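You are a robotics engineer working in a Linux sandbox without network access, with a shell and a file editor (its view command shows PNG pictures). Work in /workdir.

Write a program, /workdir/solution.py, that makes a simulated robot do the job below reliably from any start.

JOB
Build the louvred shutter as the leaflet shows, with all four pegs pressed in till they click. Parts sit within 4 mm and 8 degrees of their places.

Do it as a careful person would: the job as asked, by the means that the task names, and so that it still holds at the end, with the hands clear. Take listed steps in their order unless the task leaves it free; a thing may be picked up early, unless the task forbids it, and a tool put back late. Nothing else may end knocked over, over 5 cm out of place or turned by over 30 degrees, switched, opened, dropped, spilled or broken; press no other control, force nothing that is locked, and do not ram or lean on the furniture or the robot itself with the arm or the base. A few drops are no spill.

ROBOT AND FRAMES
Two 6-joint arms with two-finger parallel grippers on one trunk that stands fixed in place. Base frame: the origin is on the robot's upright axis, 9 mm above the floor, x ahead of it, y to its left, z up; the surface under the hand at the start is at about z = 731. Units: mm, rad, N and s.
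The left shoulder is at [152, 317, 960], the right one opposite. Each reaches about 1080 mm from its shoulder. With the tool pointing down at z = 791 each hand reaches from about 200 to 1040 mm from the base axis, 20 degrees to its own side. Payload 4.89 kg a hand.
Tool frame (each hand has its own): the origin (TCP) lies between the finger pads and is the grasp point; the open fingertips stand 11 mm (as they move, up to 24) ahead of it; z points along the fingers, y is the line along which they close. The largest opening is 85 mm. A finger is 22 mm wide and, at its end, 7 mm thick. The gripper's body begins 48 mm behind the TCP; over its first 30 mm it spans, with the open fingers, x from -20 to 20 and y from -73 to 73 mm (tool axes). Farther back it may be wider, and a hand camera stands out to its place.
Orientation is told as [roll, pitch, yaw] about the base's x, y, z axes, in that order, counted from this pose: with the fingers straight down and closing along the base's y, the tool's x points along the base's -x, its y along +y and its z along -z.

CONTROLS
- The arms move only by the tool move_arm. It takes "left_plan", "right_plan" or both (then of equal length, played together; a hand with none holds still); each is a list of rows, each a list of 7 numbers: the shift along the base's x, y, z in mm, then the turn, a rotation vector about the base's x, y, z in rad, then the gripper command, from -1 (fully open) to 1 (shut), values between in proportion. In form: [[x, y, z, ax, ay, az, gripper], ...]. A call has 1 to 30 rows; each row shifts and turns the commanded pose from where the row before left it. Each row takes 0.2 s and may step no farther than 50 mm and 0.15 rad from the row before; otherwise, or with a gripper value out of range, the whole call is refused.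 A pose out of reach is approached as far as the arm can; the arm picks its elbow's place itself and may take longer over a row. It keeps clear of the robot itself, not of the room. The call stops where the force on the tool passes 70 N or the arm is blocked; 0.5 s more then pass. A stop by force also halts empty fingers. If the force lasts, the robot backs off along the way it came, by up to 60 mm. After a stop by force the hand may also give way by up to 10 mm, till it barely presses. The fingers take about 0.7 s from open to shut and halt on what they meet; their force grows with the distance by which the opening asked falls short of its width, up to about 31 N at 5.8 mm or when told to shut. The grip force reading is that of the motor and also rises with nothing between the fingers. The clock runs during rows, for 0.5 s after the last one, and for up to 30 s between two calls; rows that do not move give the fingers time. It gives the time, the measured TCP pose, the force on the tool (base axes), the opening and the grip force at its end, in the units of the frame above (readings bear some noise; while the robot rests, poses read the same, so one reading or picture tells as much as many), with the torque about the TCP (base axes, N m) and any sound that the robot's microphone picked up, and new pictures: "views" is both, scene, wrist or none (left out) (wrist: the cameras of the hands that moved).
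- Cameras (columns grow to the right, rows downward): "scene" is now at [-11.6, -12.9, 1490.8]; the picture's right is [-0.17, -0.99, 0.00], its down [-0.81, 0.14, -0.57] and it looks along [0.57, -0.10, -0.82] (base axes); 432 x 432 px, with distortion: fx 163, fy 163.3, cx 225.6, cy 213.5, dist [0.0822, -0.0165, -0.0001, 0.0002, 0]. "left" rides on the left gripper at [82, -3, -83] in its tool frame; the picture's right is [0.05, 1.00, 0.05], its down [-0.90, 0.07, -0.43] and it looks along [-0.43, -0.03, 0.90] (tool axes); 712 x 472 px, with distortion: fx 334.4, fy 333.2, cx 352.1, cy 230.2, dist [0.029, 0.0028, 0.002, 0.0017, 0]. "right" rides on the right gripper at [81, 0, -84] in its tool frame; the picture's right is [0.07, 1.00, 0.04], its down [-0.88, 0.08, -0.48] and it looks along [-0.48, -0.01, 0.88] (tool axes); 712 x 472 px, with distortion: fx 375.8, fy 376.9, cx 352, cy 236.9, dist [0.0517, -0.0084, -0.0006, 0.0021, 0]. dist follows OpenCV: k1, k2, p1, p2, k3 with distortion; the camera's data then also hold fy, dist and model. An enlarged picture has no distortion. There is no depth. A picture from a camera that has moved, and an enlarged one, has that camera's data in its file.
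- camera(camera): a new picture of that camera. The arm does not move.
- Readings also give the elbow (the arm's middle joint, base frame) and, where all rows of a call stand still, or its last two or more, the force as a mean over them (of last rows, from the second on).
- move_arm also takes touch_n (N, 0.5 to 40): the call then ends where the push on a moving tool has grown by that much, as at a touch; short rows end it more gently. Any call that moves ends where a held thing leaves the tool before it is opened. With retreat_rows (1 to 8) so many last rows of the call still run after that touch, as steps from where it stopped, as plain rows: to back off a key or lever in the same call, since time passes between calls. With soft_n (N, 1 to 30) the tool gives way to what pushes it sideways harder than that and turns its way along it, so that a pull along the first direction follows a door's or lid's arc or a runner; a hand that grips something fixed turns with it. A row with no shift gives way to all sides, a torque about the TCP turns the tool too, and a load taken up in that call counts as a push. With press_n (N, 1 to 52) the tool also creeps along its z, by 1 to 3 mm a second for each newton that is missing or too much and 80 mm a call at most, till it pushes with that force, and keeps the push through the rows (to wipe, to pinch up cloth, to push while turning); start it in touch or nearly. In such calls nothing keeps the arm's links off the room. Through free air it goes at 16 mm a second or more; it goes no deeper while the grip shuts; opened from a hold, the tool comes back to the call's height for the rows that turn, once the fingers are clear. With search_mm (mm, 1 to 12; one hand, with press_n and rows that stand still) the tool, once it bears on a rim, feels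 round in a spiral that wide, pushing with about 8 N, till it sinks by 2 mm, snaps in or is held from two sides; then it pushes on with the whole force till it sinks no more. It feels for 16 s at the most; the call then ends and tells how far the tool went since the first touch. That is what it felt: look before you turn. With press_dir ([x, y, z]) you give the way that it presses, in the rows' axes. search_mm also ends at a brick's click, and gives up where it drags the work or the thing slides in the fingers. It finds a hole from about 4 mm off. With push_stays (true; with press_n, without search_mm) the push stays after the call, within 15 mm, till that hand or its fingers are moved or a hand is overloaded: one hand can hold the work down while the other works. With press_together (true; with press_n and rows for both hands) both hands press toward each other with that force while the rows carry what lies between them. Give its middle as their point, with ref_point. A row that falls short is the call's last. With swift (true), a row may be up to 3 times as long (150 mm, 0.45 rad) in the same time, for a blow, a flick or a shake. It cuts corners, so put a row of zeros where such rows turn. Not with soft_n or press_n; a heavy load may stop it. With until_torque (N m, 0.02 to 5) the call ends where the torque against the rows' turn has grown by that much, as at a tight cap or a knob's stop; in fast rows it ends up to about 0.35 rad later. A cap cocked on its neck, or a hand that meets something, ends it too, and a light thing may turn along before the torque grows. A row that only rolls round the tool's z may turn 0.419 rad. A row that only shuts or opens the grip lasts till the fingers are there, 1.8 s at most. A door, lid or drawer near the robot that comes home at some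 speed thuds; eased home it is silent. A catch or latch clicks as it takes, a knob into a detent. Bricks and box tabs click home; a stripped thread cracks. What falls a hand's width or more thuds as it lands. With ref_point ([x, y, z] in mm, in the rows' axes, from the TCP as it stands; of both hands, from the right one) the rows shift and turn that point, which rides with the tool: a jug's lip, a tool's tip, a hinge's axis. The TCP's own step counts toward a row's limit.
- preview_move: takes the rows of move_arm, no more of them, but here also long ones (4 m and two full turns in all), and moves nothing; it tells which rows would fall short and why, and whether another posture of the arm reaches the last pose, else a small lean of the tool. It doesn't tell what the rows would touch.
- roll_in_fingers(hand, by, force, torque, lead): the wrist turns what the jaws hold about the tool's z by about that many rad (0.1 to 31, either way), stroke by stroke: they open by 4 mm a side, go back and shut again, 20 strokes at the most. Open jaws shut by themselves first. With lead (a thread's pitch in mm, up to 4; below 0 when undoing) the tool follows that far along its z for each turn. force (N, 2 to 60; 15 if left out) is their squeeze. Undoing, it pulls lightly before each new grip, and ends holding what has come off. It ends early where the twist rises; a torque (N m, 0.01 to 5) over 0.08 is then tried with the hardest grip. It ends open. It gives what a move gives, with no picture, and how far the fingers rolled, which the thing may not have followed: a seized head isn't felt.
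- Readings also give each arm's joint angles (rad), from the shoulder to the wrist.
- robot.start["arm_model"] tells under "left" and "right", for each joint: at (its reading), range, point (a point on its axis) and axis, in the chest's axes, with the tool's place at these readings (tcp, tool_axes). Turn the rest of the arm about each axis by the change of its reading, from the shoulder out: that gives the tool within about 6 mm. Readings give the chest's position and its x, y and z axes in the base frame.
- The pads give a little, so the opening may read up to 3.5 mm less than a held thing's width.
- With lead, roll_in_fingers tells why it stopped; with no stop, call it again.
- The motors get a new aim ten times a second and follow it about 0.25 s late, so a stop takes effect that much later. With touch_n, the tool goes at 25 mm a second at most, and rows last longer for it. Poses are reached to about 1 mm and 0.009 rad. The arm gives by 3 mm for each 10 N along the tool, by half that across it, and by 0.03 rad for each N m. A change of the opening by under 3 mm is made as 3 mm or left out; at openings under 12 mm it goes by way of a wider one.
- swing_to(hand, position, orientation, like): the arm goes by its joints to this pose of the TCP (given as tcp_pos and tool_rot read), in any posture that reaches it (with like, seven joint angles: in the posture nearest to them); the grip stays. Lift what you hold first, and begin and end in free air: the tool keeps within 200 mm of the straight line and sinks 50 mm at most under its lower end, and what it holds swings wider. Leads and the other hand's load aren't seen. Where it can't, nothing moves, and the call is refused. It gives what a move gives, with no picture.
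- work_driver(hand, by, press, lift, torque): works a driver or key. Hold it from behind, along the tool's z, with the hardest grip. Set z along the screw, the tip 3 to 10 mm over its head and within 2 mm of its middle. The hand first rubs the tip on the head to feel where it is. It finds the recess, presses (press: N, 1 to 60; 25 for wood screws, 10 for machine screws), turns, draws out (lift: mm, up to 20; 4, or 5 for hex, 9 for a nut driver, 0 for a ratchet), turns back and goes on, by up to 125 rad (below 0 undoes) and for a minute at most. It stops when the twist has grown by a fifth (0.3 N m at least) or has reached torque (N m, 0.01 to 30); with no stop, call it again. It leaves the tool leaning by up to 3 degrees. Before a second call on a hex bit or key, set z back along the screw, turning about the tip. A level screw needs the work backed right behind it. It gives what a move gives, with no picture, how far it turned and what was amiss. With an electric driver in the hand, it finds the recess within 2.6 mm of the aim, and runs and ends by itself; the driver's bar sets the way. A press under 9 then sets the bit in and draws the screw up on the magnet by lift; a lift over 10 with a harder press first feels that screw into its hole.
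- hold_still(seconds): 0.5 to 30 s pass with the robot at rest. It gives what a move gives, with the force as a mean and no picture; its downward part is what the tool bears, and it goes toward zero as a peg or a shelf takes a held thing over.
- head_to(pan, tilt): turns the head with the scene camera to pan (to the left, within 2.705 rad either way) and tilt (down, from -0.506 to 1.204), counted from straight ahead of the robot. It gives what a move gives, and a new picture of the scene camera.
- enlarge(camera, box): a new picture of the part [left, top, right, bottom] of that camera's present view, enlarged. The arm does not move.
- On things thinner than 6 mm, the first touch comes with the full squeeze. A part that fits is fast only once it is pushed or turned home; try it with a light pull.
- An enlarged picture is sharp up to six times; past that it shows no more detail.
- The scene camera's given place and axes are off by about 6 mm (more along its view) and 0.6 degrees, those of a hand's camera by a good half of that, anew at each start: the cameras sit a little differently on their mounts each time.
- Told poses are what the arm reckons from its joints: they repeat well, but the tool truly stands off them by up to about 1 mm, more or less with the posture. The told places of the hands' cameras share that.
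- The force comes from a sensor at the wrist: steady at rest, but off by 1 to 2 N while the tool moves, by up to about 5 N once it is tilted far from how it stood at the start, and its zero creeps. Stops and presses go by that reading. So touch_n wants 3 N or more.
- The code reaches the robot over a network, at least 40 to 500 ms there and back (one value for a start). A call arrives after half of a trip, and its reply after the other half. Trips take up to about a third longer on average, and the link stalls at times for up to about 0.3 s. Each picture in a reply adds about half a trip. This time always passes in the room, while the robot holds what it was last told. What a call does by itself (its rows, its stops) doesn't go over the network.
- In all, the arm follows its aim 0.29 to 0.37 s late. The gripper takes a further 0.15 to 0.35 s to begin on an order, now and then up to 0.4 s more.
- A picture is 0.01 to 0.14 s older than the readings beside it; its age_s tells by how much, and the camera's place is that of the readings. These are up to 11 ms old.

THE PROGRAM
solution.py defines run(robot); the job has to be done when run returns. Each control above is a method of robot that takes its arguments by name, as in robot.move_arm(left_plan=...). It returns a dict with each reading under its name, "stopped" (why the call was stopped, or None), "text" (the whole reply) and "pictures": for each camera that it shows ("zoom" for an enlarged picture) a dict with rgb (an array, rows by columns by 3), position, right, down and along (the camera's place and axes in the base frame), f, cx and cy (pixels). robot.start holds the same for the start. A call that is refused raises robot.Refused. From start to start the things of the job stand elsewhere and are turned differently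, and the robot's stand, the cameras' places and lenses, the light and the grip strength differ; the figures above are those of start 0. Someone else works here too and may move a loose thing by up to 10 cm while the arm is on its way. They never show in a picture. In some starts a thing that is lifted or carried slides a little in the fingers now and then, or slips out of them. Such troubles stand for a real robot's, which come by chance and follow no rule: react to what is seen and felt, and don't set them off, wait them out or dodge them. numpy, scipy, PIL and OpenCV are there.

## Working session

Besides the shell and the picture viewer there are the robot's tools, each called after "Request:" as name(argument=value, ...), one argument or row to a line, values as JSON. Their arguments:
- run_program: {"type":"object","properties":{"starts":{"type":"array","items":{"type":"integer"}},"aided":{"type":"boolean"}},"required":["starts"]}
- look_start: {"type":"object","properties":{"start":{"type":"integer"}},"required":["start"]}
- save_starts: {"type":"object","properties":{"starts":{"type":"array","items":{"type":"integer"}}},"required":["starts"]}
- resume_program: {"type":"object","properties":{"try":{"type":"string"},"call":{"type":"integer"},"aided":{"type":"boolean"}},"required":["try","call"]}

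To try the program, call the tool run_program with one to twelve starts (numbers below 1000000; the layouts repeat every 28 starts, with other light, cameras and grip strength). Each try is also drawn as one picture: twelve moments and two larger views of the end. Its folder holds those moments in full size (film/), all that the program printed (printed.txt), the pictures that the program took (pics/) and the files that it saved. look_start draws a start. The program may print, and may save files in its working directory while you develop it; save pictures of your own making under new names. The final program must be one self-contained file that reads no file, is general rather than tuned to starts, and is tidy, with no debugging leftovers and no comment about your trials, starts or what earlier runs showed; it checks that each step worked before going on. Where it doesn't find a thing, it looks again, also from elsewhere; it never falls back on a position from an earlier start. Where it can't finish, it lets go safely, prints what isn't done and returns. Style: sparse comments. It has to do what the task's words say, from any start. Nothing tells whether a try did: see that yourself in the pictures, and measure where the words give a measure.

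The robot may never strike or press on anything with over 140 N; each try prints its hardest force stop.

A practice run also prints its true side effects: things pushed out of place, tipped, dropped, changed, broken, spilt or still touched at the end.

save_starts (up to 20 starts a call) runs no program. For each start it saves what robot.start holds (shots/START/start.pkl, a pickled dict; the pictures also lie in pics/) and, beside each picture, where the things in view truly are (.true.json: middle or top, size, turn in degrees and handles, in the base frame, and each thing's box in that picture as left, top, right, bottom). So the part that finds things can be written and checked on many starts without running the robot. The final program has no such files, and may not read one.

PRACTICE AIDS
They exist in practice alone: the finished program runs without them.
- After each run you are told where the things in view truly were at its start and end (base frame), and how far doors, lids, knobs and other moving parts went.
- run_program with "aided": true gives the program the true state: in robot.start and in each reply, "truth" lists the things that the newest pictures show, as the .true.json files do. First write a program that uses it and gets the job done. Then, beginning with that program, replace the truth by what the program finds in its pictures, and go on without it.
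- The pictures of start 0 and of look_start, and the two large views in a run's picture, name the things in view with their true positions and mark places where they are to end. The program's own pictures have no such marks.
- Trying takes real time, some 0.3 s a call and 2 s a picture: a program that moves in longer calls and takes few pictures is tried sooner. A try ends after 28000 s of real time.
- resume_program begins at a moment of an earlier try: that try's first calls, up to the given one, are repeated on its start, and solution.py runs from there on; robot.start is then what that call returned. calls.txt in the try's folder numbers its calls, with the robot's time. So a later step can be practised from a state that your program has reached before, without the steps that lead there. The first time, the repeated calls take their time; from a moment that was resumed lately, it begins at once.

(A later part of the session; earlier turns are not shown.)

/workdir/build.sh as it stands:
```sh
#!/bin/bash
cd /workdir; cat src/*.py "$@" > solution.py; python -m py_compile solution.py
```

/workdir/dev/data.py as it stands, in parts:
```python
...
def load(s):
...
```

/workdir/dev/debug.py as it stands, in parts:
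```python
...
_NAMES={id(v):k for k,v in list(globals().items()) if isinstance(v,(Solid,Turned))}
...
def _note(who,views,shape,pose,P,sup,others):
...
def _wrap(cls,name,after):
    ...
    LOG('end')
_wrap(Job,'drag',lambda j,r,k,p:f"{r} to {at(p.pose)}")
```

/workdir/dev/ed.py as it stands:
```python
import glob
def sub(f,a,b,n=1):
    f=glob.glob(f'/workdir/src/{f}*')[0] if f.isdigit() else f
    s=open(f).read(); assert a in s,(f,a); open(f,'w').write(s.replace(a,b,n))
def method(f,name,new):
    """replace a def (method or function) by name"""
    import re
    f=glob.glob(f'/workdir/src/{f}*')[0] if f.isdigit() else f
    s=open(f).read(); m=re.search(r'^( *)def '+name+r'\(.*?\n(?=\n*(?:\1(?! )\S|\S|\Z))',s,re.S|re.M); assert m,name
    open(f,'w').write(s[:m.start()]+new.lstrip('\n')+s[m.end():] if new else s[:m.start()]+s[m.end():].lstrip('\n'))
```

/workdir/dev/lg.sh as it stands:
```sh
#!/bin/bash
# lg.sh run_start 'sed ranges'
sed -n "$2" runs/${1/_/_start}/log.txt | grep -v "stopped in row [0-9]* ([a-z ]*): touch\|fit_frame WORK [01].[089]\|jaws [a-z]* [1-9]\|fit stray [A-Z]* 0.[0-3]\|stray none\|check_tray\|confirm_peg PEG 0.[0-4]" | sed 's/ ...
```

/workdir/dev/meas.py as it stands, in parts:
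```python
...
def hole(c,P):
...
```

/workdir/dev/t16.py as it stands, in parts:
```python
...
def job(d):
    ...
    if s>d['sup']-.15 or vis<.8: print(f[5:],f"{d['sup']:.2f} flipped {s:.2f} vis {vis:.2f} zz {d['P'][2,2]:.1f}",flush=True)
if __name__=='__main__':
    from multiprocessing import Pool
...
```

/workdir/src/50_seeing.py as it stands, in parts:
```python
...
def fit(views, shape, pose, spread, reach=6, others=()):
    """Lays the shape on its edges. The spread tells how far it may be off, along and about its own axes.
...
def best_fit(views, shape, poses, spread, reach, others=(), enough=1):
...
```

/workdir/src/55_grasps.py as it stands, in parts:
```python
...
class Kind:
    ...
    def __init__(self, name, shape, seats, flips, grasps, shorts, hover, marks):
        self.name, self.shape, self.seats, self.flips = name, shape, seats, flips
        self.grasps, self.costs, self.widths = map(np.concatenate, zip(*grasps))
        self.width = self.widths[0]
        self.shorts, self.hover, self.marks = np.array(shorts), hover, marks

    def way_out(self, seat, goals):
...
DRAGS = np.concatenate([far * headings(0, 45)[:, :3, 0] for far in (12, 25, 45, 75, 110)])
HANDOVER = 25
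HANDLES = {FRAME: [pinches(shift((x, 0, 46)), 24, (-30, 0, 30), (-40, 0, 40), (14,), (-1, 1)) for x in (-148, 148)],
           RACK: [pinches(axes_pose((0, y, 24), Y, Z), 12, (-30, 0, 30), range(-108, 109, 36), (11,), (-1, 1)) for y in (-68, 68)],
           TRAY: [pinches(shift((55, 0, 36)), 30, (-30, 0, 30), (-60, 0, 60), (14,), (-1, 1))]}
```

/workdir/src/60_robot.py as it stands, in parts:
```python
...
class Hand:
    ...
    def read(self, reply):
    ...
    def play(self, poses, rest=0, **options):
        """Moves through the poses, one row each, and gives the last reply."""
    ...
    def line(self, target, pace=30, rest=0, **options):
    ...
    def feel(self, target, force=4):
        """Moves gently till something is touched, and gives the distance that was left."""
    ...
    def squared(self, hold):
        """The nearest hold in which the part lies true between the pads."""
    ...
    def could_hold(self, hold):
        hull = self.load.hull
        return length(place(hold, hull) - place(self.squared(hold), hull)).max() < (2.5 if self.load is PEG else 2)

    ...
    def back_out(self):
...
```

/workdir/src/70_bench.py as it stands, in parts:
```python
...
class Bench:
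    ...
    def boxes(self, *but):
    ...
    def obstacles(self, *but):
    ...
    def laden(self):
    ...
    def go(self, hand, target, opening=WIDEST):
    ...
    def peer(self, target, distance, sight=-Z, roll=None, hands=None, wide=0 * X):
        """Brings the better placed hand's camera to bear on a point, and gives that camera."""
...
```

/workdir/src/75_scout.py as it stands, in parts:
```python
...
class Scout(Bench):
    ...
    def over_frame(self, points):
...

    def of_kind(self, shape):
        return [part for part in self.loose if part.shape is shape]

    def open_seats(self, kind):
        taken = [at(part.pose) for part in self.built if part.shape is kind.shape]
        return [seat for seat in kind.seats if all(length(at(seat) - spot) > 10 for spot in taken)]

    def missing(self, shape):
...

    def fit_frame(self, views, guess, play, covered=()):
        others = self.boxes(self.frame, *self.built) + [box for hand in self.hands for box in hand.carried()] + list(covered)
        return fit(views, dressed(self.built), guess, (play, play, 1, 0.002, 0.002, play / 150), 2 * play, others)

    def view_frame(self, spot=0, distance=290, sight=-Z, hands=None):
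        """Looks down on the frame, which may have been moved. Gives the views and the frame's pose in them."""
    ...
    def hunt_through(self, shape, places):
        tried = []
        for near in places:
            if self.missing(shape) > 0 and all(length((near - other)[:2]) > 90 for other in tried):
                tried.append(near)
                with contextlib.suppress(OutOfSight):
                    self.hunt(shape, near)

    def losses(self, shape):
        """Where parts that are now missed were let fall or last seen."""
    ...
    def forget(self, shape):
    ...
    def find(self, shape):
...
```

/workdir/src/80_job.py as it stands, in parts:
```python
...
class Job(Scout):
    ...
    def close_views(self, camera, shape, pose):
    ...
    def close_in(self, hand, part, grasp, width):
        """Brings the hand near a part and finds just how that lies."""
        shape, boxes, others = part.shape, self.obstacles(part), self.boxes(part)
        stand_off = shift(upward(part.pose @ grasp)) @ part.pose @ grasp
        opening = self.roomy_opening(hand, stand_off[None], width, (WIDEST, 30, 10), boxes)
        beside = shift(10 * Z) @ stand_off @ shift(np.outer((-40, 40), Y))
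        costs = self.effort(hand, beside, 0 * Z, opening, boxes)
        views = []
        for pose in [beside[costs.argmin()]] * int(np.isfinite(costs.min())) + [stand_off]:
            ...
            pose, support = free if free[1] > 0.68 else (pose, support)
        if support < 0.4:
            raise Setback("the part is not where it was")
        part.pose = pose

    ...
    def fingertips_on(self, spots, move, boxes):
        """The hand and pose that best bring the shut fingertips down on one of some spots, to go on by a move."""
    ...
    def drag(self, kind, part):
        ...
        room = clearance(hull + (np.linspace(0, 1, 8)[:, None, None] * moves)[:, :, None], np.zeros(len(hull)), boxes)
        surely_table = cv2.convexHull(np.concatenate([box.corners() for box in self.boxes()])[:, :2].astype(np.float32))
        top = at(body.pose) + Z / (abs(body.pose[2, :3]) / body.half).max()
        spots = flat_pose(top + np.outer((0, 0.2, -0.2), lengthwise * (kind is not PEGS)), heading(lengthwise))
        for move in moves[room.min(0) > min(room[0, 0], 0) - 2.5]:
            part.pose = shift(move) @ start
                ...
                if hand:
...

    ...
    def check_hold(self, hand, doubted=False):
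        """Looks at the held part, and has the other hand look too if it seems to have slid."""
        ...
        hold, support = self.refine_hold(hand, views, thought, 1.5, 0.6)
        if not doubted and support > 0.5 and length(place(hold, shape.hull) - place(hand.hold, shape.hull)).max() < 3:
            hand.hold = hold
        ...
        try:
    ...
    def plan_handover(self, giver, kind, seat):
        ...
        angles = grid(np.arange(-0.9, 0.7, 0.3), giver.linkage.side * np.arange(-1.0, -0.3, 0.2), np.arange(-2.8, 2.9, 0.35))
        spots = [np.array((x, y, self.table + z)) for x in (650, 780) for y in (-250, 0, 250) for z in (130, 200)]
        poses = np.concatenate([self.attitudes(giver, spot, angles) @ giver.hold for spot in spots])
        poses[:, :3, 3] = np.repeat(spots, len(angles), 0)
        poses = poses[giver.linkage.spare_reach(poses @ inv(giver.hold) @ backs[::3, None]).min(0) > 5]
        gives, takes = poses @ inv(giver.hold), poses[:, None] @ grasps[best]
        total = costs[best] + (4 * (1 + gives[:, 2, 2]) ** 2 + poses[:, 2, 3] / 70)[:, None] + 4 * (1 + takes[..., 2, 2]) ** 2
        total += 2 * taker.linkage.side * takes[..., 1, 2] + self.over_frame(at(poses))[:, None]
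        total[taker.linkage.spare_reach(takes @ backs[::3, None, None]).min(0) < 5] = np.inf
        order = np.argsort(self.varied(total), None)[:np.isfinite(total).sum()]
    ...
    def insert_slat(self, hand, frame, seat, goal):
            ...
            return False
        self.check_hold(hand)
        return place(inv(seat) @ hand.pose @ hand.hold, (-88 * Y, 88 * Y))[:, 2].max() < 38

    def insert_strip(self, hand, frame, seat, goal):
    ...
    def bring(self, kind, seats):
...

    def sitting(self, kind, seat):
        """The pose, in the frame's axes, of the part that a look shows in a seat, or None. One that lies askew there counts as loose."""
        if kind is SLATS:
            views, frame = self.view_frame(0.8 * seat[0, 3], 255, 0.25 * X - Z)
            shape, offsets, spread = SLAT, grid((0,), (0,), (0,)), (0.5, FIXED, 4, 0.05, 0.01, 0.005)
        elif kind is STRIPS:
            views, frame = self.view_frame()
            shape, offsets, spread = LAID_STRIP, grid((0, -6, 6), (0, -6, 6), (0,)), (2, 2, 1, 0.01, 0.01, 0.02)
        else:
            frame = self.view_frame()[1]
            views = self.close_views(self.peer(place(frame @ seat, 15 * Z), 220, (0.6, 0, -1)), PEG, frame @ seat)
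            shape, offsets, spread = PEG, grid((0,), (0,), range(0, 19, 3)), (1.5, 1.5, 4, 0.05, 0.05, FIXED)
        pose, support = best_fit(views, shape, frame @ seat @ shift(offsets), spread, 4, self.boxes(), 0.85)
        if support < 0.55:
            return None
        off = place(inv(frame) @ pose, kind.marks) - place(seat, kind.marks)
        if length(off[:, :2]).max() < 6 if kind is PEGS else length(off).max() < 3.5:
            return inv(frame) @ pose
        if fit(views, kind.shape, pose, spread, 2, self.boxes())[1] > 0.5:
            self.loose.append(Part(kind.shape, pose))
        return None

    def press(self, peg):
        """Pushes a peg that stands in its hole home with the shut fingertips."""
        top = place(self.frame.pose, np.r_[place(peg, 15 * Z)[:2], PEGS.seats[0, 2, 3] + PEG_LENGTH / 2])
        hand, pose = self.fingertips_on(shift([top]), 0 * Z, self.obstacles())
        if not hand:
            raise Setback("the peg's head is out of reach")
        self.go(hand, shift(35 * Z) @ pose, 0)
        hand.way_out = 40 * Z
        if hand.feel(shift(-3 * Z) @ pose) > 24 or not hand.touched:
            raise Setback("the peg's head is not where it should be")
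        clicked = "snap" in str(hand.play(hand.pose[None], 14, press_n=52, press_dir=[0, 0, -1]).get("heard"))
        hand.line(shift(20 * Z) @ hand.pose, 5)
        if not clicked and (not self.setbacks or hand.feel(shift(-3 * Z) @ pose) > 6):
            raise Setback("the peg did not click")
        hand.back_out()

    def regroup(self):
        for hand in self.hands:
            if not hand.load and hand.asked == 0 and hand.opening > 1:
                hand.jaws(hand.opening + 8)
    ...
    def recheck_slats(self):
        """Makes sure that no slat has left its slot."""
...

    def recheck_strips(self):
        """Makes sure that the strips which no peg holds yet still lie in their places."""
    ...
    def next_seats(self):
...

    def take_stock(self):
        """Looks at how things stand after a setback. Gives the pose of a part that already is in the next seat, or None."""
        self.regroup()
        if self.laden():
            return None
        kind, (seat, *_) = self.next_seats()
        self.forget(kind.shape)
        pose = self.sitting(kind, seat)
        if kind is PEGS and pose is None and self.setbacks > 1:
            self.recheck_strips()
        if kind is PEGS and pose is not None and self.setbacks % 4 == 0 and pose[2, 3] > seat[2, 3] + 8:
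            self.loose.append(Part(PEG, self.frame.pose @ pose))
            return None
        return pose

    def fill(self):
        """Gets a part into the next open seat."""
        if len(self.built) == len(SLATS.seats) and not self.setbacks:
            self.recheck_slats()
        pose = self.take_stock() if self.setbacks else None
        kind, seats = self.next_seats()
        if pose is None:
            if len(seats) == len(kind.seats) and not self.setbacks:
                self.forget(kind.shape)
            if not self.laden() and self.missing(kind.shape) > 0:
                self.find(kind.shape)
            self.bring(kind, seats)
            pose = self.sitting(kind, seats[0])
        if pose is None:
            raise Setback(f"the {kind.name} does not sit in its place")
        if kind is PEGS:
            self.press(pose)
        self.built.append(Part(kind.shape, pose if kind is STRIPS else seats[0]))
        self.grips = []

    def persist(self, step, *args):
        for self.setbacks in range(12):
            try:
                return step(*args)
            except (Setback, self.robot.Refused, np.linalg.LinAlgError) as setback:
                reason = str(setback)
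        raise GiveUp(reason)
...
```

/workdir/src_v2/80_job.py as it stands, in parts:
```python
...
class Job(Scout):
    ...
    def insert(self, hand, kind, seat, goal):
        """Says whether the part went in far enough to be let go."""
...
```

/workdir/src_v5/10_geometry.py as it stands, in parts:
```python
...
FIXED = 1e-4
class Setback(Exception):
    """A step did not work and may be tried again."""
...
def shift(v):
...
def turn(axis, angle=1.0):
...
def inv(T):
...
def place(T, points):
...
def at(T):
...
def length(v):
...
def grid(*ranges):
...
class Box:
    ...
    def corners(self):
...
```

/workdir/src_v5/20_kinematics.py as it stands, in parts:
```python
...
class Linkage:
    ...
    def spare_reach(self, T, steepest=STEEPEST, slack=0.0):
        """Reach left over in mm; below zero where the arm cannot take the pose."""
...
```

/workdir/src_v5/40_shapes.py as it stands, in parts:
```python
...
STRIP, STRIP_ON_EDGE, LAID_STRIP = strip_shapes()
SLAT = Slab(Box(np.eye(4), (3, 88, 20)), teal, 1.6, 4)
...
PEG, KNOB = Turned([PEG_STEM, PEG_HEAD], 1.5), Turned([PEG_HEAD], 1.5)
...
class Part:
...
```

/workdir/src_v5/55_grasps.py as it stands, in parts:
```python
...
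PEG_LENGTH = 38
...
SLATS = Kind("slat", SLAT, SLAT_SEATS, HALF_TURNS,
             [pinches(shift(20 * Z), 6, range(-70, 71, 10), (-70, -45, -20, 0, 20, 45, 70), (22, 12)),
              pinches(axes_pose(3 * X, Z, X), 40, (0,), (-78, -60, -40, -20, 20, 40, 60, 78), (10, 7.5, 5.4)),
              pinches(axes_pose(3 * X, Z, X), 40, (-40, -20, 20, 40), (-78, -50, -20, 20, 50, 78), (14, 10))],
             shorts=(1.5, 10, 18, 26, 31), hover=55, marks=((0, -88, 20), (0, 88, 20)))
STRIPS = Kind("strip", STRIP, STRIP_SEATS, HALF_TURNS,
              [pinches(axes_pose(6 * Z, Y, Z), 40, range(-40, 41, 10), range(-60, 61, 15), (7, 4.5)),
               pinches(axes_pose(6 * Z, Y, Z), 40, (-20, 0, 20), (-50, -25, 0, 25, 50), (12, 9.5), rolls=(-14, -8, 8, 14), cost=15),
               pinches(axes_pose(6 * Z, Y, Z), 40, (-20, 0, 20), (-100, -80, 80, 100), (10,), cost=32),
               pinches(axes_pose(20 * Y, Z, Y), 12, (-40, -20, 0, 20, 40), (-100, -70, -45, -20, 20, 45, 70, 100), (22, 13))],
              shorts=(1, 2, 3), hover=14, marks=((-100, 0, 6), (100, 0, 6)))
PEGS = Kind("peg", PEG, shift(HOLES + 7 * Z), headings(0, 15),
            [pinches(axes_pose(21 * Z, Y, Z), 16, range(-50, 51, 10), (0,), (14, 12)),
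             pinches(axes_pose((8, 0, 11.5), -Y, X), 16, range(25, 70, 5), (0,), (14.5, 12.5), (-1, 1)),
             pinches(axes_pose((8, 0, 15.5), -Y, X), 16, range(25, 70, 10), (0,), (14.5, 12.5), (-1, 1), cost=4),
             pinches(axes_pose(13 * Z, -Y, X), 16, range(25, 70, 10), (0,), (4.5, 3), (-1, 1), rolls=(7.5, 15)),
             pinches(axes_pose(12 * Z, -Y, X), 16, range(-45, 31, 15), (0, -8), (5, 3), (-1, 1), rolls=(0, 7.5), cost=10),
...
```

```bash
cd /workdir && cat > /tmp/e1.py <<'EOF'
import sys; sys.path.insert(0,'dev')
from ed import *
sub('60','''        return length(place(hold, hull) - place(self.squared(hold), hull)).max() < (2.5 if self.load is PEG else 2)''',
'''        return length(place(hold, hull) - place(self.squared(hold), hull)).max() < (7 if self.load is STRIP else 3)''')
sub('80','if not doubted and support > 0.5 and length','if not doubted and support > 0.4 and length')
sub('80','''        self.check_hold(hand)
        return place(inv(seat) @ hand.pose @ hand.hold, (-88 * Y, 88 * Y))[:, 2].max() < 38
''','''        with contextlib.suppress(OutOfSight):
            self.check_hold(hand)
        return self.setbacks > 2 or place(inv(seat) @ hand.pose @ hand.hold, (-88 * Y, 88 * Y))[:, 2].max() < 38
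''')
sub('80','''        if support < 0.4:
            raise Setback("the part is not where it was")''','''        if support < 0.4 - 0.04 * min(self.setbacks, 3):
            raise Setback("the part is not where it was")''')
method('80','sitting','''
    def sitting(self, kind, seat):
        """The pose, in the frame's axes, of the part that a look shows in a seat or part way in, or None.

        One that lies askew there counts as loose.
        """
        if kind is SLATS:
            views, frame = self.view_frame(0.8 * seat[0, 3], 255, 0.25 * X - Z)
            shape, offsets, spread = SLAT, np.outer(range(0, 33, 8), Z), (0.5, FIXED, 4, 0.05, 0.01, 0.005)
        elif kind is STRIPS:
            views, frame = self.view_frame()
            shape, offsets, spread = LAID_STRIP, grid((0, -6, 6), (0, -6, 6), (0,)), ON_RAIL
        else:
            frame = self.view_frame()[1]
            views = self.close_views(self.peer(place(frame @ seat, 15 * Z), 220, (0.6, 0, -1)), PEG, frame @ seat)
            shape, offsets, spread = PEG, np.outer(range(0, 19, 3), Z), (1.5, 1.5, 4, 0.05, 0.05, FIXED)
        pose, support = best_fit(views, shape, frame @ seat @ shift(offsets), spread, 4, self.boxes(), 0.85)
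        if support < (0.7 if kind is STRIPS else 0.55):
            return None
        off = kind.offsets(frame @ seat, pose)
        if length(off[:, :3 if kind is STRIPS else 2]).max() < (6 if kind is PEGS else 3.5):
            return inv(frame) @ pose
        if fit(views, kind.shape, pose, spread, 2, self.boxes())[1] > 0.5:
            self.loose.append(Part(kind.shape, pose))
        return None

    def push_on(self, slat, seat):
        """Pushes a slat that sticks in its slot on, near its higher end."""
        off = SLATS.offsets(seat, slat)[:, 2]
        top = place(self.frame.pose @ slat, SLATS.marks[off.argmax()] * (1, 0.3, 1)) + Z
        move = -off.max() * (self.frame.pose @ seat)[:3, 2]
        hand, pose = self.fingertips_on(shift([top]), move, self.obstacles())
        if hand:
            self.go(hand, shift(35 * Z) @ pose, 0)
            hand.way_out = 50 * Z
            hand.feel(pose)
            hand.feel(shift(move) @ pose, 6)
''')
method('80','press','''
    def press(self, peg):
        """Pushes a peg that stands in its hole home with the shut fingertips."""
        top = place(self.frame.pose, np.r_[place(peg, 15 * Z)[:2], PEGS.seats[0, 2, 3] + PEG_LENGTH / 2])
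        hand, pose = self.fingertips_on(shift([top]), 0 * Z, self.obstacles())
        if not hand:
            raise Setback("the peg's head is out of reach")
        self.go(hand, shift(35 * Z) @ pose, 0)
        hand.way_out, hand.clicked = 40 * Z, False
        if hand.feel(shift(-3 * Z) @ pose) > 24 or not hand.touched:
            raise Setback("the peg's head is not where it should be")
        for _ in range(3):
            if not hand.clicked:
                hand.play(hand.pose[None], 14, press_n=52, press_dir=[0, 0, -1])
        hand.line(shift(20 * Z) @ hand.pose, 5)
        if not hand.clicked and (self.setbacks < 2 or hand.feel(shift(-3 * Z) @ pose) > 5):
            raise Setback("the peg did not click")
        hand.back_out()
''')
method('80','recheck_strips','''
    def recheck_strip(self, hole):
        """Notes how the strip over a hole lies now. It may have swung about its one peg or, with none, have left its place."""
        seat, pivot = STRIPS.seats[int(hole[1] > 0)], shift(hole * (-1, 1, 1))
        strip, *pegs = [part for part in self.built if abs(part.pose[1, 3] - hole[1]) < 30]
        if pegs or self.laden():
            views, frame = self.view_frame()
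            guesses = [strip.pose, *(pivot @ turn(Z, np.linspace(-0.1, 0.1, 9)) @ inv(pivot) @ seat)]
            pose, support = best_fit(views, LAID_STRIP, frame @ guesses, ON_RAIL, 4, self.boxes(strip), 0.85)
            strip.pose = inv(frame) @ pose if support > 0.7 else strip.pose
            return
        self.built.remove(strip)
        pose = self.sitting(STRIPS, seat)
        self.built += [] if pose is None else [Part(STRIP, pose)]
''')
method('80','take_stock','''
    def take_stock(self):
        """Looks at how things stand after a setback. Gives the pose of a part that already is in the next seat, or None."""
        self.regroup()
        if self.laden():
            return None
        kind, (seat, *_) = self.next_seats()
        self.forget(kind.shape)
        pose = self.sitting(kind, seat)
        if pose is not None and self.setbacks % 4 == 0 and kind.offsets(seat, pose)[:, 2].max() > 8:
            self.loose.append(Part(kind.shape, self.frame.pose @ pose))
            return None
        return pose
''')
method('80','fill','''
    def fill(self):
        """Gets a part into the next open seat."""
        if len(self.built) == len(SLATS.seats) and not self.setbacks:
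            self.recheck_slats()
        pose = self.take_stock() if self.setbacks else None
        if pose is None and not self.open_seats(STRIPS):
            self.recheck_strip(at(self.open_seats(PEGS)[0]))
        kind, seats = self.next_seats()
        if pose is None:
            if len(seats) == len(kind.seats) and not self.setbacks:
                self.forget(kind.shape)
            if not self.laden() and self.missing(kind.shape) > 0:
                self.find(kind.shape)
            self.bring(kind, seats)
            pose = self.sitting(kind, seats[0])
        if pose is None:
            raise Setback(f"the {kind.name} does not sit in its place")
        if kind is SLATS and kind.offsets(seats[0], pose)[:, 2].max() > 3.5:
            self.push_on(pose, seats[0])
            raise Setback("the slat sticks in its slot")
        if kind is PEGS:
            self.press(pose)
        self.built.append(Part(kind.shape, pose if kind is STRIPS else seats[0]))
        self.grips = []
''')
sub('55','''        self.shorts, self.hover, self.marks = np.array(shorts), hover, marks
''','''        self.shorts, self.hover, self.marks = np.array(shorts), hover, np.array(marks)

    def offsets(self, seat, pose):
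        return place(inv(seat) @ pose, self.marks) - self.marks
''')
sub('55','HANDOVER = 25\n','HANDOVER = 25\nON_RAIL = 2, 2, 1, 0.01, 0.01, 0.02\n')
sub('75','if all(length(at(seat) - spot) > 10 for spot in taken)]','if all(length(at(seat) - spot) > 15 for spot in taken)]')
EOF
python /tmp/e1.py; python dev/slips.py 023 2>&1 | cut -c1-200 | tail -20; grep -h "sitting LAID" runs/0{17,18,20,23}_start*/log.txt | awk '{print $7}' | sort -n | tr '\n' ' '; echo;  grep -h "sitting SLAT" runs/023_start*/log.txt | awk '{print $7}' | sort -n | tr '\n' ' '
```

```text
023 337 slat(w6.1 +3c +5s row7 thud0) strip(w40.0 +1c +2s row6 thud0) strip(w40.0 +1c +2s row6 thud0) strip(w40.0 +3c +9s row22 thud0) PEG(w7.5 +5c +28s row13 thud1)
023 394 PEG(w15.6 +18c +33s row- thud0)
023 402 slat(w6.0 +1c +2s row6 thud0) PEG(w7.7 +2c +14s row30 thud1)
023 404 slat(w5.9 +1c +2s row6 thud0) slat(w5.9 +1c +2s row6 thud0)
023 405 slat(w6.0 +1c +2s row5 thud0)
023 410 PEG(w15.6 +3c +5s row10 thud0) PEG(w15.6 +3c +5s row10 thud3) PEG(w0.0 +4c +11s row- thud0)
023 419 slat(w6.0 +1c +2s row6 thud0) slat(w6.0 +1c +2s row6 thud0)
0.28 0.28 0.29 0.29 0.30 0.30 0.30 0.30 0.31 0.31 0.31 0.31 0.31 0.32 0.33 0.33 0.33 0.34 0.35 0.35 0.35 0.35 0.37 0.37 0.38 0.38 0.38 0.38 0.39 0.39 0.39 0.39 0.39 0.40 0.40 0.40 0.41 0.41 0.43 0.43 0.44 0.44 0.44 0.44 0.44 0.44 0.44 0.44 0.45 0.45 0.45 0.45 0.45 0.45 0.46 0.46 0.46 0.46 0.46 0.47 0.48 0.50 0.51 0.53 0.58 0.60 0.60 0.60 0.60 0.61 0.62 0.62 0.62 0.64 0.70 0.73 0.81 0.81 0.81 0.89 0.90 0.92 0.92 0.93 0.95 0.95 0.95 0.95 0.96 0.96 0.96 0.96 0.96 0.96 0.96 0.96 0.97 0.97 0.97 0.97 0.97 0.97 0.98 0.98 0.98 0.98 0.98 0.98 0.98 0.98 0.98 0.98 0.98 0.98 0.98 0.99 0.99 0.99 0.99 0.99 0.99 0.99 0.99 0.99 0.99 0.99 0.99 0.99 0.99 0.99 0.99 0.99 0.99 0.99 0.99 0.99 0.99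 1.00 1.00 
0.00 0.00 0.00 0.00 0.00 0.00 0.00 0.00 0.00 0.00 0.00 0.00 0.00 0.00 0.00 0.00 0.00 0.02 0.02 0.02 0.03 0.03 0.25 0.70 0.77 0.85 0.92 0.94 0.94 0.94 0.95 0.95 0.96 0.96 0.96 0.96 0.96 0.96 0.96 0.96 0.96 0.96 0.97 0.97 0.97 0.97 0.97 0.97 0.97 0.97 0.97 0.97 0.97 0.98 0.98 0.98 0.98 0.98 0.98 0.98 0.98 0.98 0.98 0.98 0.98 0.98 0.99 0.99 0.99 0.99 0.99 0.99 0.99 0.99 0.99 0.99 0.99 0.99 0.99 0.99 0.99 0.99 0.99 0.99 0.99 0.99 0.99 0.99 0.99 0.99 0.99 0.99 1.00 1.00 1.00 1.00 1.00 1.00 1.00 1.00 1.00 1.00 1.00 1.00 1.00 1.00 1.00 1.00 1.00 1.00 1.00 1.00 1.00 1.00 1.00 1.00 1.00 1.00 1.00 
```

```bash
cd /workdir && grep -A1 "sitting LAID_STRIP 0.\(6[2-9]\|7\|8\)" runs/0{17,18,20,23}_start*/log.txt | sed 's/runs.//; s/_start/ /; s/.log.txt.\[/ /; s/ [0-9]*s r[0-9]*\]//; s/  */ /g' | grep -v '^--' | cut -c1-120; dev/lg.sh 023_410 '200,260p' | grep -B6 -A3 "left the tool\|slipped" | cut -c1-150 | head -50
```

```text
018 320 490 fit sitting LAID_STRIP 0.64 d [-3. -1.3 -0.4] r[ 0. 0.2 -0.7] 
018 320 490 fit sitting STRIP 0.49 d [-0.1 -0.9 -0.3] r[-0.1 0.2 0.7] true [ 3.1 -189.9 1.6]
018 320 513 fit sitting LAID_STRIP 0.70 d [-5.1 -1.3 -0. ] r[-0. 0.1 -0.7] 
018 320 513 fit sitting STRIP 0.45 d [ 0. -1.3 -0.2] r[0. 0.1 0.7] true [ 5.1 -189.2 0.9]
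020 336 399 fit sitting LAID_STRIP 0.62 d [ 4.5 -1.6 -0. ] r[-0. -0.1 0.9] 
020 336 399 fit sitting STRIP 0.44 d [-0.2 -1.8 -0.1] r[ 0.1 0. -0.9] true [ -3.8 -188.5 1.3]
020 336 435 fit sitting LAID_STRIP 0.62 d [ 4.5 -1.6 -0. ] r[-0. -0.1 0.9] 
020 336 435 fit sitting STRIP 0.43 d [-0.2 -1.8 -0.1] r[ 0.1 0. -0.9] true [ -2.9 -188.6 1.3]
020 336 448 fit sitting LAID_STRIP 0.62 d [ 4.4 -1.6 -0. ] r[-0. -0.1 0.9] 
020 336 448 fit sitting STRIP 0.44 d [-0.1 -1.8 -0.1] r[ 0.1 -0. -1. ] true [ -2.7 -188.7 1.4]
020 342 515 fit sitting LAID_STRIP 0.81 d [ 4.1 -5. 0.2] r[-0. 0.1 -0.6] 
020 342 515 fit sitting STRIP 0.45 d [-0.1 1.5 -0.2] r[-0.2 -0.2 0.5] true [ 89.4 -66.6 2.9]
023 337 774 fit sitting LAID_STRIP 0.89 d [0.7 0.6 0.3] r[ 0. -0. -0.1] 
023 337 774 fill DONE 10
023 416 297 fit sitting LAID_STRIP 0.81 d [ 5.3 -0.4 1.4] r[-0. -0. 0.4] 
023 416 297 fit sitting STRIP 0.85 d [0.1 0.1 1.2] r[ 0.5 -0. -0. ] true [-0.3 0.4 -0.5]
023 416 301 fit sitting LAID_STRIP 0.81 d [ 5.1 -0.4 1.4] r[-0. -0.2 0.3] 
023 416 301 fit sitting STRIP 0.85 d [0.3 0.1 1.2] r[ 0.5 0. -0. ] true [-0.1 0.4 -0.4]
023 419 275 fit sitting LAID_STRIP 0.73 d [ 2.7 1.4 -0.3] r[-0. -0.2 -0.8] 
023 419 275 fit sitting STRIP 0.55 d [ 0.5 1.3 -0.4] r[ 0.1 -0.1 0.9] true [-380.1 85.2 -20.7]
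[347] fit confirm_peg PEG 0.87 d [35.3 -0. -0.4] r[0. 0.2 0. ] true [0.2 0.6 0.2]
[347] find PEG missing 0 [ 785 -508 768] [ 724 -497 768] [ 579 -412 747] [ 644 -467 756]
[347] plan_pick right [ 724.2 -497.3 768.4] grasp 10 [ 0. 0. 31.3] w16 tilt 0 cam [-1. 0.3 0. ]
[351] fit close_in PEG 0.93 d [-0.2 -0.1 0. ] r[-0.2 0.3 -0. ] true [ 0.4 -0.1 1.5]
[354] jaws right 0 -> 15.6 at [ 724.3 -497.5 799.5] tilt 1 cam [-1. 0.3 -0. ]
[356] fit check_hold PEG 0.91 d [-0.5 -0. 0.4] r[ 0.3 -1. -0. ] true [ 0.4 -0.3 0.7]
[357] ! right stopped in row 10 (right hand): the held thing left the tool; the commanded pose is now the measured one F [-1.3, 0.
[357] SETBACK play a part slipped from the fingers
[363] fit sitting PEG 0.11 d [ 0.6 -3.1 0.3] r[1.8 0.3 0. ] true [ 0.7 -57.9 -39.3]
[369] fit confirm_peg PEG 0.91 d [ 1.2 0.8 -34.5] r[ 0.7 -2.4 0. ] true [-0.4 -0.1 1.4]
[369] fit confirm_peg PEG 0.75 d [ 0.1 1. 34.8] r[-0.3 -0.3 0. ] true [ 0.2 0.1 20.3]
```

```bash
cd /workdir && cat dev/t16.py | head -30; ./build.sh; cat > dev/t29.py <<'EOF'
import sys,glob,pickle,re; sys.path.insert(0,'dev'); sys.path.insert(0,'.')
exec(open('dev/t16.py').read().split("if __name__")[0])
rows=[]
for f in sorted(glob.glob('runs/018_start320/f*_sitting.pkl')+glob.glob('runs/020_start3[34][62]/f*_sitting.pkl')+glob.glob('runs/023_*/f*_sitting.pkl')):
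    d=pickle.load(open(f,'rb'))
    if 'STRIP' not in d['shape']: continue
    j,views=job(d)
    fr=pickle.load(open(f.replace('sitting','fit_frame'),'rb'))['P']
    if length(at(fr)-at(j.frame.pose))>3: fr=j.frame.pose
    seat=STRIPS.seats[int((inv(fr)@d['pose'])[1,3]>0)]
    P,s=best_fit(views,LAID_STRIP,fr@seat@shift(grid((0,-6,6),(0,-6,6),(0,))),ON_RAIL,4,j.boxes(),.85)
    b=fit(views,LAID_STRIP,fr@seat@shift(-12*Z),np.multiply(ON_RAIL,.3),1.5,j.boxes())[1]
    tr=min([length(np.array(t['centre'])-at(fr@seat)) for t in d['truth'] if t['name'].endswith('strip')] or [999])
    rows.append(f"{f[14:17]}:{s:.2f}/{b:.2f}/{'T' if tr<15 else 'f'}")
print(' '.join(sorted(rows,key=lambda r:r[-1])))
EOF
export OMP_NUM_THREADS=1 OPENBLAS_NUM_THREADS=1; python dev/t29.py
```

```text
"""check_tray / find_board on dumped views; upside-down pegs"""
import sys; sys.path.insert(0,'/workdir/dev')
from show import *
import time
def job(d):
    r=type('R',(),dict(start=pickle.load(open('shots/0/start.pkl','rb')),Refused=KeyError))(); j=Job(r); j.table=d['table']; j.frame=[p for p in d['parts'] if p.shape is FRAME][0]; j.built=d['built']; j.doubted={}
    j.fixtures={p.shape:p for p in d['parts'] if p.shape in(RACK,TRAY,LEAFLET)}
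    j.loose=[p for p in d['parts'][:len(d['parts'])-len(d['built'])] if p.shape in(SLAT,STRIP,PEG)]
    return j
def tray(r):
    f=sorted(glob.glob(r+'/f*find_strips.pkl'))[1:2]
    if not f: return
    f=f[0]; d=unpack(f); j=job(d); j.loose.append(Part(STRIP,d['P']))
    if TRAY not in j.fixtures: return print(f,'no tray')
    sups=[]; n=j.note; j.note=lambda sh,fo,l:(sups.extend(s for _,s in fo),n(sh,fo,l)); j.check_tray(d['views'])
    out=[]
    for p in j.of_kind(STRIP):
        keep=j.loose; j.loose=[q for q in keep if q.shape is PEG or q is p]
        c=np.array([j.taking(h,STRIPS,p) for h in j.hands]); out.append(f'{np.isfinite(c).sum()} c{c.min():.1f}'); j.loose=keep
    print(f[5:22],len(j.of_kind(PEG)),np.sort(sups)[::-1][:4],out,flush=True)
def peg(f):
    d=unpack(f); pose=d['pose']; views=d['views']; ray=unit(at(pose)-at(views[0].pose)); pose=shift(36*ray)@pose
    P,s=best_fit(views,PEG,[shift(k*ray)@shift(head(pose))@DOWN@shift(-11*Z) for k in range(-36,49,6)],(6,6,6,.25,.25,FIXED),4,d['others'])
    vis=np.mean([v.sees(place(d['P'],KNOB.hull),d['others']) for v in views])
    if s>d['sup']-.15 or vis<.8: print(f[5:],f"{d['sup']:.2f} flipped {s:.2f} vis {vis:.2f} zz {d['P'][2,2]:.1f}",flush=True)
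if __name__=='__main__':
    from multiprocessing import Pool
    P=Pool(2)
    if 't' in sys.argv[1]: P.map(tray,sorted(glob.glob('runs/01[78]*')),1)
    if 'p' in sys.argv[1]: P.map(peg,sorted(glob.glob('runs/018*/f*confirm_peg.pkl')),1)Traceback (most recent call last):
  File "/workdir/dev/t29.py", line 7, in <module>
    j,views=job(d)
            ~~~^^^
  File "<string>", line 6, in job
AttributeError: 'tuple' object has no attribute 'shape'
```

```bash
cd /workdir && sed -i "s/d=pickle.load(open(f,'rb'))/d=pickle.load(open(f,'rb')); nm=d['shape']/; s/if 'STRIP' not in d\['shape'\]: continue/if 'STRIP' not in nm: continue/; s/j,views=job(d)/d=unpack(f); j=job(d); views=d['views']/" dev/t29.py; export OMP_NUM_THREADS=1 OPENBLAS_NUM_THREADS=1; python dev/t29.py
```

```text
320:0.95/0.02/T 336:0.99/0.11/T 342:0.96/0.04/T 342:0.99/0.00/T 337:0.90/0.00/T 337:0.89/0.00/T 394:0.96/0.04/T 394:0.99/0.10/T 395:0.99/0.12/T 395:0.99/0.03/T 402:0.98/0.00/T 402:1.00/0.04/T 404:0.97/0.00/T 404:0.98/0.00/T 405:0.98/0.00/T 405:0.97/0.00/T 407:0.99/0.06/T 407:0.96/0.09/T 409:0.93/0.10/T 409:0.95/0.00/T 410:0.98/0.00/T 410:0.99/0.00/T 415:0.99/0.00/T 415:0.98/0.00/T 416:0.99/0.00/T 416:0.81/0.00/T 416:0.81/0.00/T 416:0.92/0.00/T 419:0.99/0.06/T 419:0.99/0.00/T 320:0.30/0.72/f 320:0.34/0.78/f 320:0.33/0.75/f 320:0.31/0.74/f 320:0.36/0.00/f 320:0.31/0.72/f 320:0.32/0.74/f 320:0.30/0.71/f 320:0.64/0.00/f 320:0.70/0.81/f 336:0.34/0.00/f 336:0.36/0.00/f 336:0.61/0.00/f 336:0.63/0.75/f 336:0.60/0.00/f 336:0.62/0.73/f 336:0.62/0.75/f 336:0.58/0.00/f 336:0.59/0.00/f 336:0.34/0.74/f 336:0.60/0.83/f 342:0.80/0.00/f 337:0.51/0.00/f 337:0.48/0.00/f 337:0.46/0.00/f 337:0.47/0.00/f 394:0.46/0.96/f 395:0.41/0.89/f 402:0.39/0.83/f 404:0.61/0.00/f 405:0.33/0.75/f 405:0.28/0.00/f 407:0.39/0.74/f 409:0.45/0.95/f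 410:0.40/0.88/f 415:0.41/0.90/f 415:0.40/0.83/f 416:0.38/0.00/f 419:0.73/0.86/f 419:0.44/0.86/f
```

```bash
cd /workdir && sed -i "s/np.multiply(ON_RAIL,.3),1.5,j.boxes())/ON_RAIL,1.5)/" dev/t29.py; export OMP_NUM_THREADS=1 OPENBLAS_NUM_THREADS=1; python dev/t29.py
```

```text
320:0.95/0.47/T 336:0.99/0.51/T 342:0.96/0.16/T 342:0.99/0.46/T 337:0.90/0.19/T 337:0.89/0.07/T 394:0.96/0.46/T 394:0.99/0.48/T 395:0.99/0.48/T 395:0.99/0.46/T 402:0.98/0.42/T 402:1.00/0.59/T 404:0.97/0.49/T 404:0.98/0.00/T 405:0.98/0.49/T 405:0.97/0.00/T 407:0.99/0.49/T 407:0.96/0.49/T 409:0.93/0.25/T 409:0.95/0.08/T 410:0.98/0.12/T 410:0.99/0.04/T 415:0.99/0.10/T 415:0.98/0.12/T 416:0.99/0.49/T 416:0.81/0.38/T 416:0.81/0.37/T 416:0.92/0.43/T 419:0.99/0.49/T 419:0.99/0.00/T 320:0.30/0.73/f 320:0.34/0.78/f 320:0.33/0.75/f 320:0.31/0.74/f 320:0.36/0.80/f 320:0.31/0.73/f 320:0.32/0.75/f 320:0.30/0.72/f 320:0.64/0.98/f 320:0.70/0.81/f 336:0.34/0.77/f 336:0.36/0.82/f 336:0.61/0.72/f 336:0.63/0.75/f 336:0.60/0.73/f 336:0.62/0.74/f 336:0.62/0.75/f 336:0.58/0.70/f 336:0.59/0.71/f 336:0.34/0.77/f 336:0.60/0.83/f 342:0.80/0.91/f 337:0.51/0.99/f 337:0.48/0.98/f 337:0.46/0.98/f 337:0.47/0.98/f 394:0.46/0.96/f 395:0.41/0.90/f 402:0.39/0.84/f 404:0.61/0.75/f 405:0.33/0.75/f 405:0.28/0.67/f 407:0.39/0.75/f 409:0.45/0.96/f 410:0.40/0.89/f 415:0.41/0.90/f 415:0.40/0.86/f 416:0.38/0.86/f 419:0.73/0.87/f 419:0.44/0.87/f
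```

```bash
cd /workdir && cat > /tmp/e2.py <<'EOF'
import sys; sys.path.insert(0,'dev')
from ed import *
sub('80','''        if support < (0.7 if kind is STRIPS else 0.55):
            return None
''','''        bare_rail = fit(views, shape, frame @ seat @ shift(-12 * Z), spread, 1.5)[1] if kind is STRIPS else 0
        if support < max(0.55, bare_rail):
            return None
''')
sub('75','''    def of_kind(self, shape):''','''    def inland(self, point):
        """How far a point lies within the area that must be table, since things stand all round it."""
        outline = cv2.convexHull(np.concatenate([box.corners() for box in self.boxes()])[:, :2].astype(np.float32))
        return cv2.pointPolygonTest(outline, point[:2].tolist(), True)

    def of_kind(self, shape):''')
sub('80','''        surely_table = cv2.convexHull(np.concatenate([box.corners() for box in self.boxes()])[:, :2].astype(np.float32))
''','''        free = (room.min(0) > min(room[0, 0], 0) - 2.5) & [self.inland(at(start) + move) > 0 for move in moves]
''')
sub('80','''        for move in moves[room.min(0) > min(room[0, 0], 0) - 2.5]:''','''        for move in moves[free]:''')
sub('80','''            if cv2.pointPolygonTest(surely_table, at(part.pose)[:2].tolist(), False) > 0 \\
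                    and min(self.taking''','''            if min(self.taking''')
sub('80','''        spots = [np.array((x, y, self.table + z)) for x in (650, 780) for y in (-250, 0, 250) for z in (130, 200)]
''','''        spots = grid((650, 780), (-250, 0, 250), self.table + np.array((90, 135, 200)))
        risks = spots[:, 2] / 70 + 2 * self.over_frame(spots) + [max(2 - self.inland(spot) / 40, 0) for spot in spots]
''')
sub('80','''        poses = poses[giver.linkage.spare_reach(poses @ inv(giver.hold) @ backs[::3, None]).min(0) > 5]
        gives, takes = poses @ inv(giver.hold), poses[:, None] @ grasps[best]
        total = costs[best] + (4 * (1 + gives[:, 2, 2]) ** 2 + poses[:, 2, 3] / 70)[:, None] + 4 * (1 + takes[..., 2, 2]) ** 2
        total += 2 * taker.linkage.side * takes[..., 1, 2] + self.over_frame(at(poses))[:, None]
''','''        reached = giver.linkage.spare_reach(poses @ inv(giver.hold) @ backs[::3, None]).min(0) > 5
        poses, risks = poses[reached], np.repeat(risks, len(angles))[reached]
        gives, takes = poses @ inv(giver.hold), poses[:, None] @ grasps[best]
        total = costs[best] + (4 * (1 + gives[:, 2, 2]) ** 2 + risks)[:, None] + 4 * (1 + takes[..., 2, 2]) ** 2
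        total += 2 * taker.linkage.side * takes[..., 1, 2]
''')
sub('dev/debug.py','''_wrap(Job,'drag',''','''def _refine(j,r,hand,views,pose,play,wobble):
    if play>1: _note('check_hold',views,hand.load,pose,hand.pose@r[0],r[1],j.boxes())
_wrap(Job,'refine_hold',_refine)
def _board(j,r,views,shape,near,*a):
    if not r: return f'{_NAMES[id(shape)]} NOT FOUND'
_wrap(Job,'find_board',_board)
_wrap(Job,'push_on',lambda j,r,*a:'')
_wrap(Job,'drag',''')
EOF
python /tmp/e2.py; ./build.sh dev/debug.py; export OMP_NUM_THREADS=1 OPENBLAS_NUM_THREADS=1; sed -n 1,12p dev/mock.py | cut -c1-160; (timeout 560 python dev/mock.py 2 13 2>&1 | tail -8)
```

```text
"""Kinematic stand-in for the robot with a flat-shaded renderer, for dry runs."""
import sys,os,pickle,glob,time,numpy as np,cv2
from scipy.spatial.transform import Rotation
os.chdir('/workdir'); cv2.setNumThreads(1)
for f in sorted(glob.glob('src/[1-4]*.py')): exec(compile(open(f).read(),f,'exec'))
def faces(box,col):
    return [(place(box.pose,np.array([u+a+b,u-a+b,u-a-b,u+a-b])*box.half),box.pose[:3,:3]@u,col) for u in np.r_[np.eye(3),-np.eye(3)] for a in[np.roll(abs(u),1)
RING=turn(Z,np.arange(16)*np.pi/8)[:,:3,0]
def disc(P,c,r,col,s=1): return [(place(P,c+r*RING+.15*s*Z),s*P[:3,2],col)]
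def pegfaces(P):
    pr=[(-19,2),(-15,3.85),(5,3.85),(5,8),(16.5,8),(19,6)]; col=(170,70,35); o=disc(P,19*Z,6,col)+disc(P,-19*Z,2,col,-1)
    for (z,r),(z2,r2) in zip(pr,pr[1:]):
13 (8, 2, 4) 275c 138p 95s  
2 (8, 2, 4) 287c 148p 116s  
```

```bash
cd /workdir && cp -r src src_v6
```

```text
(no output)
```

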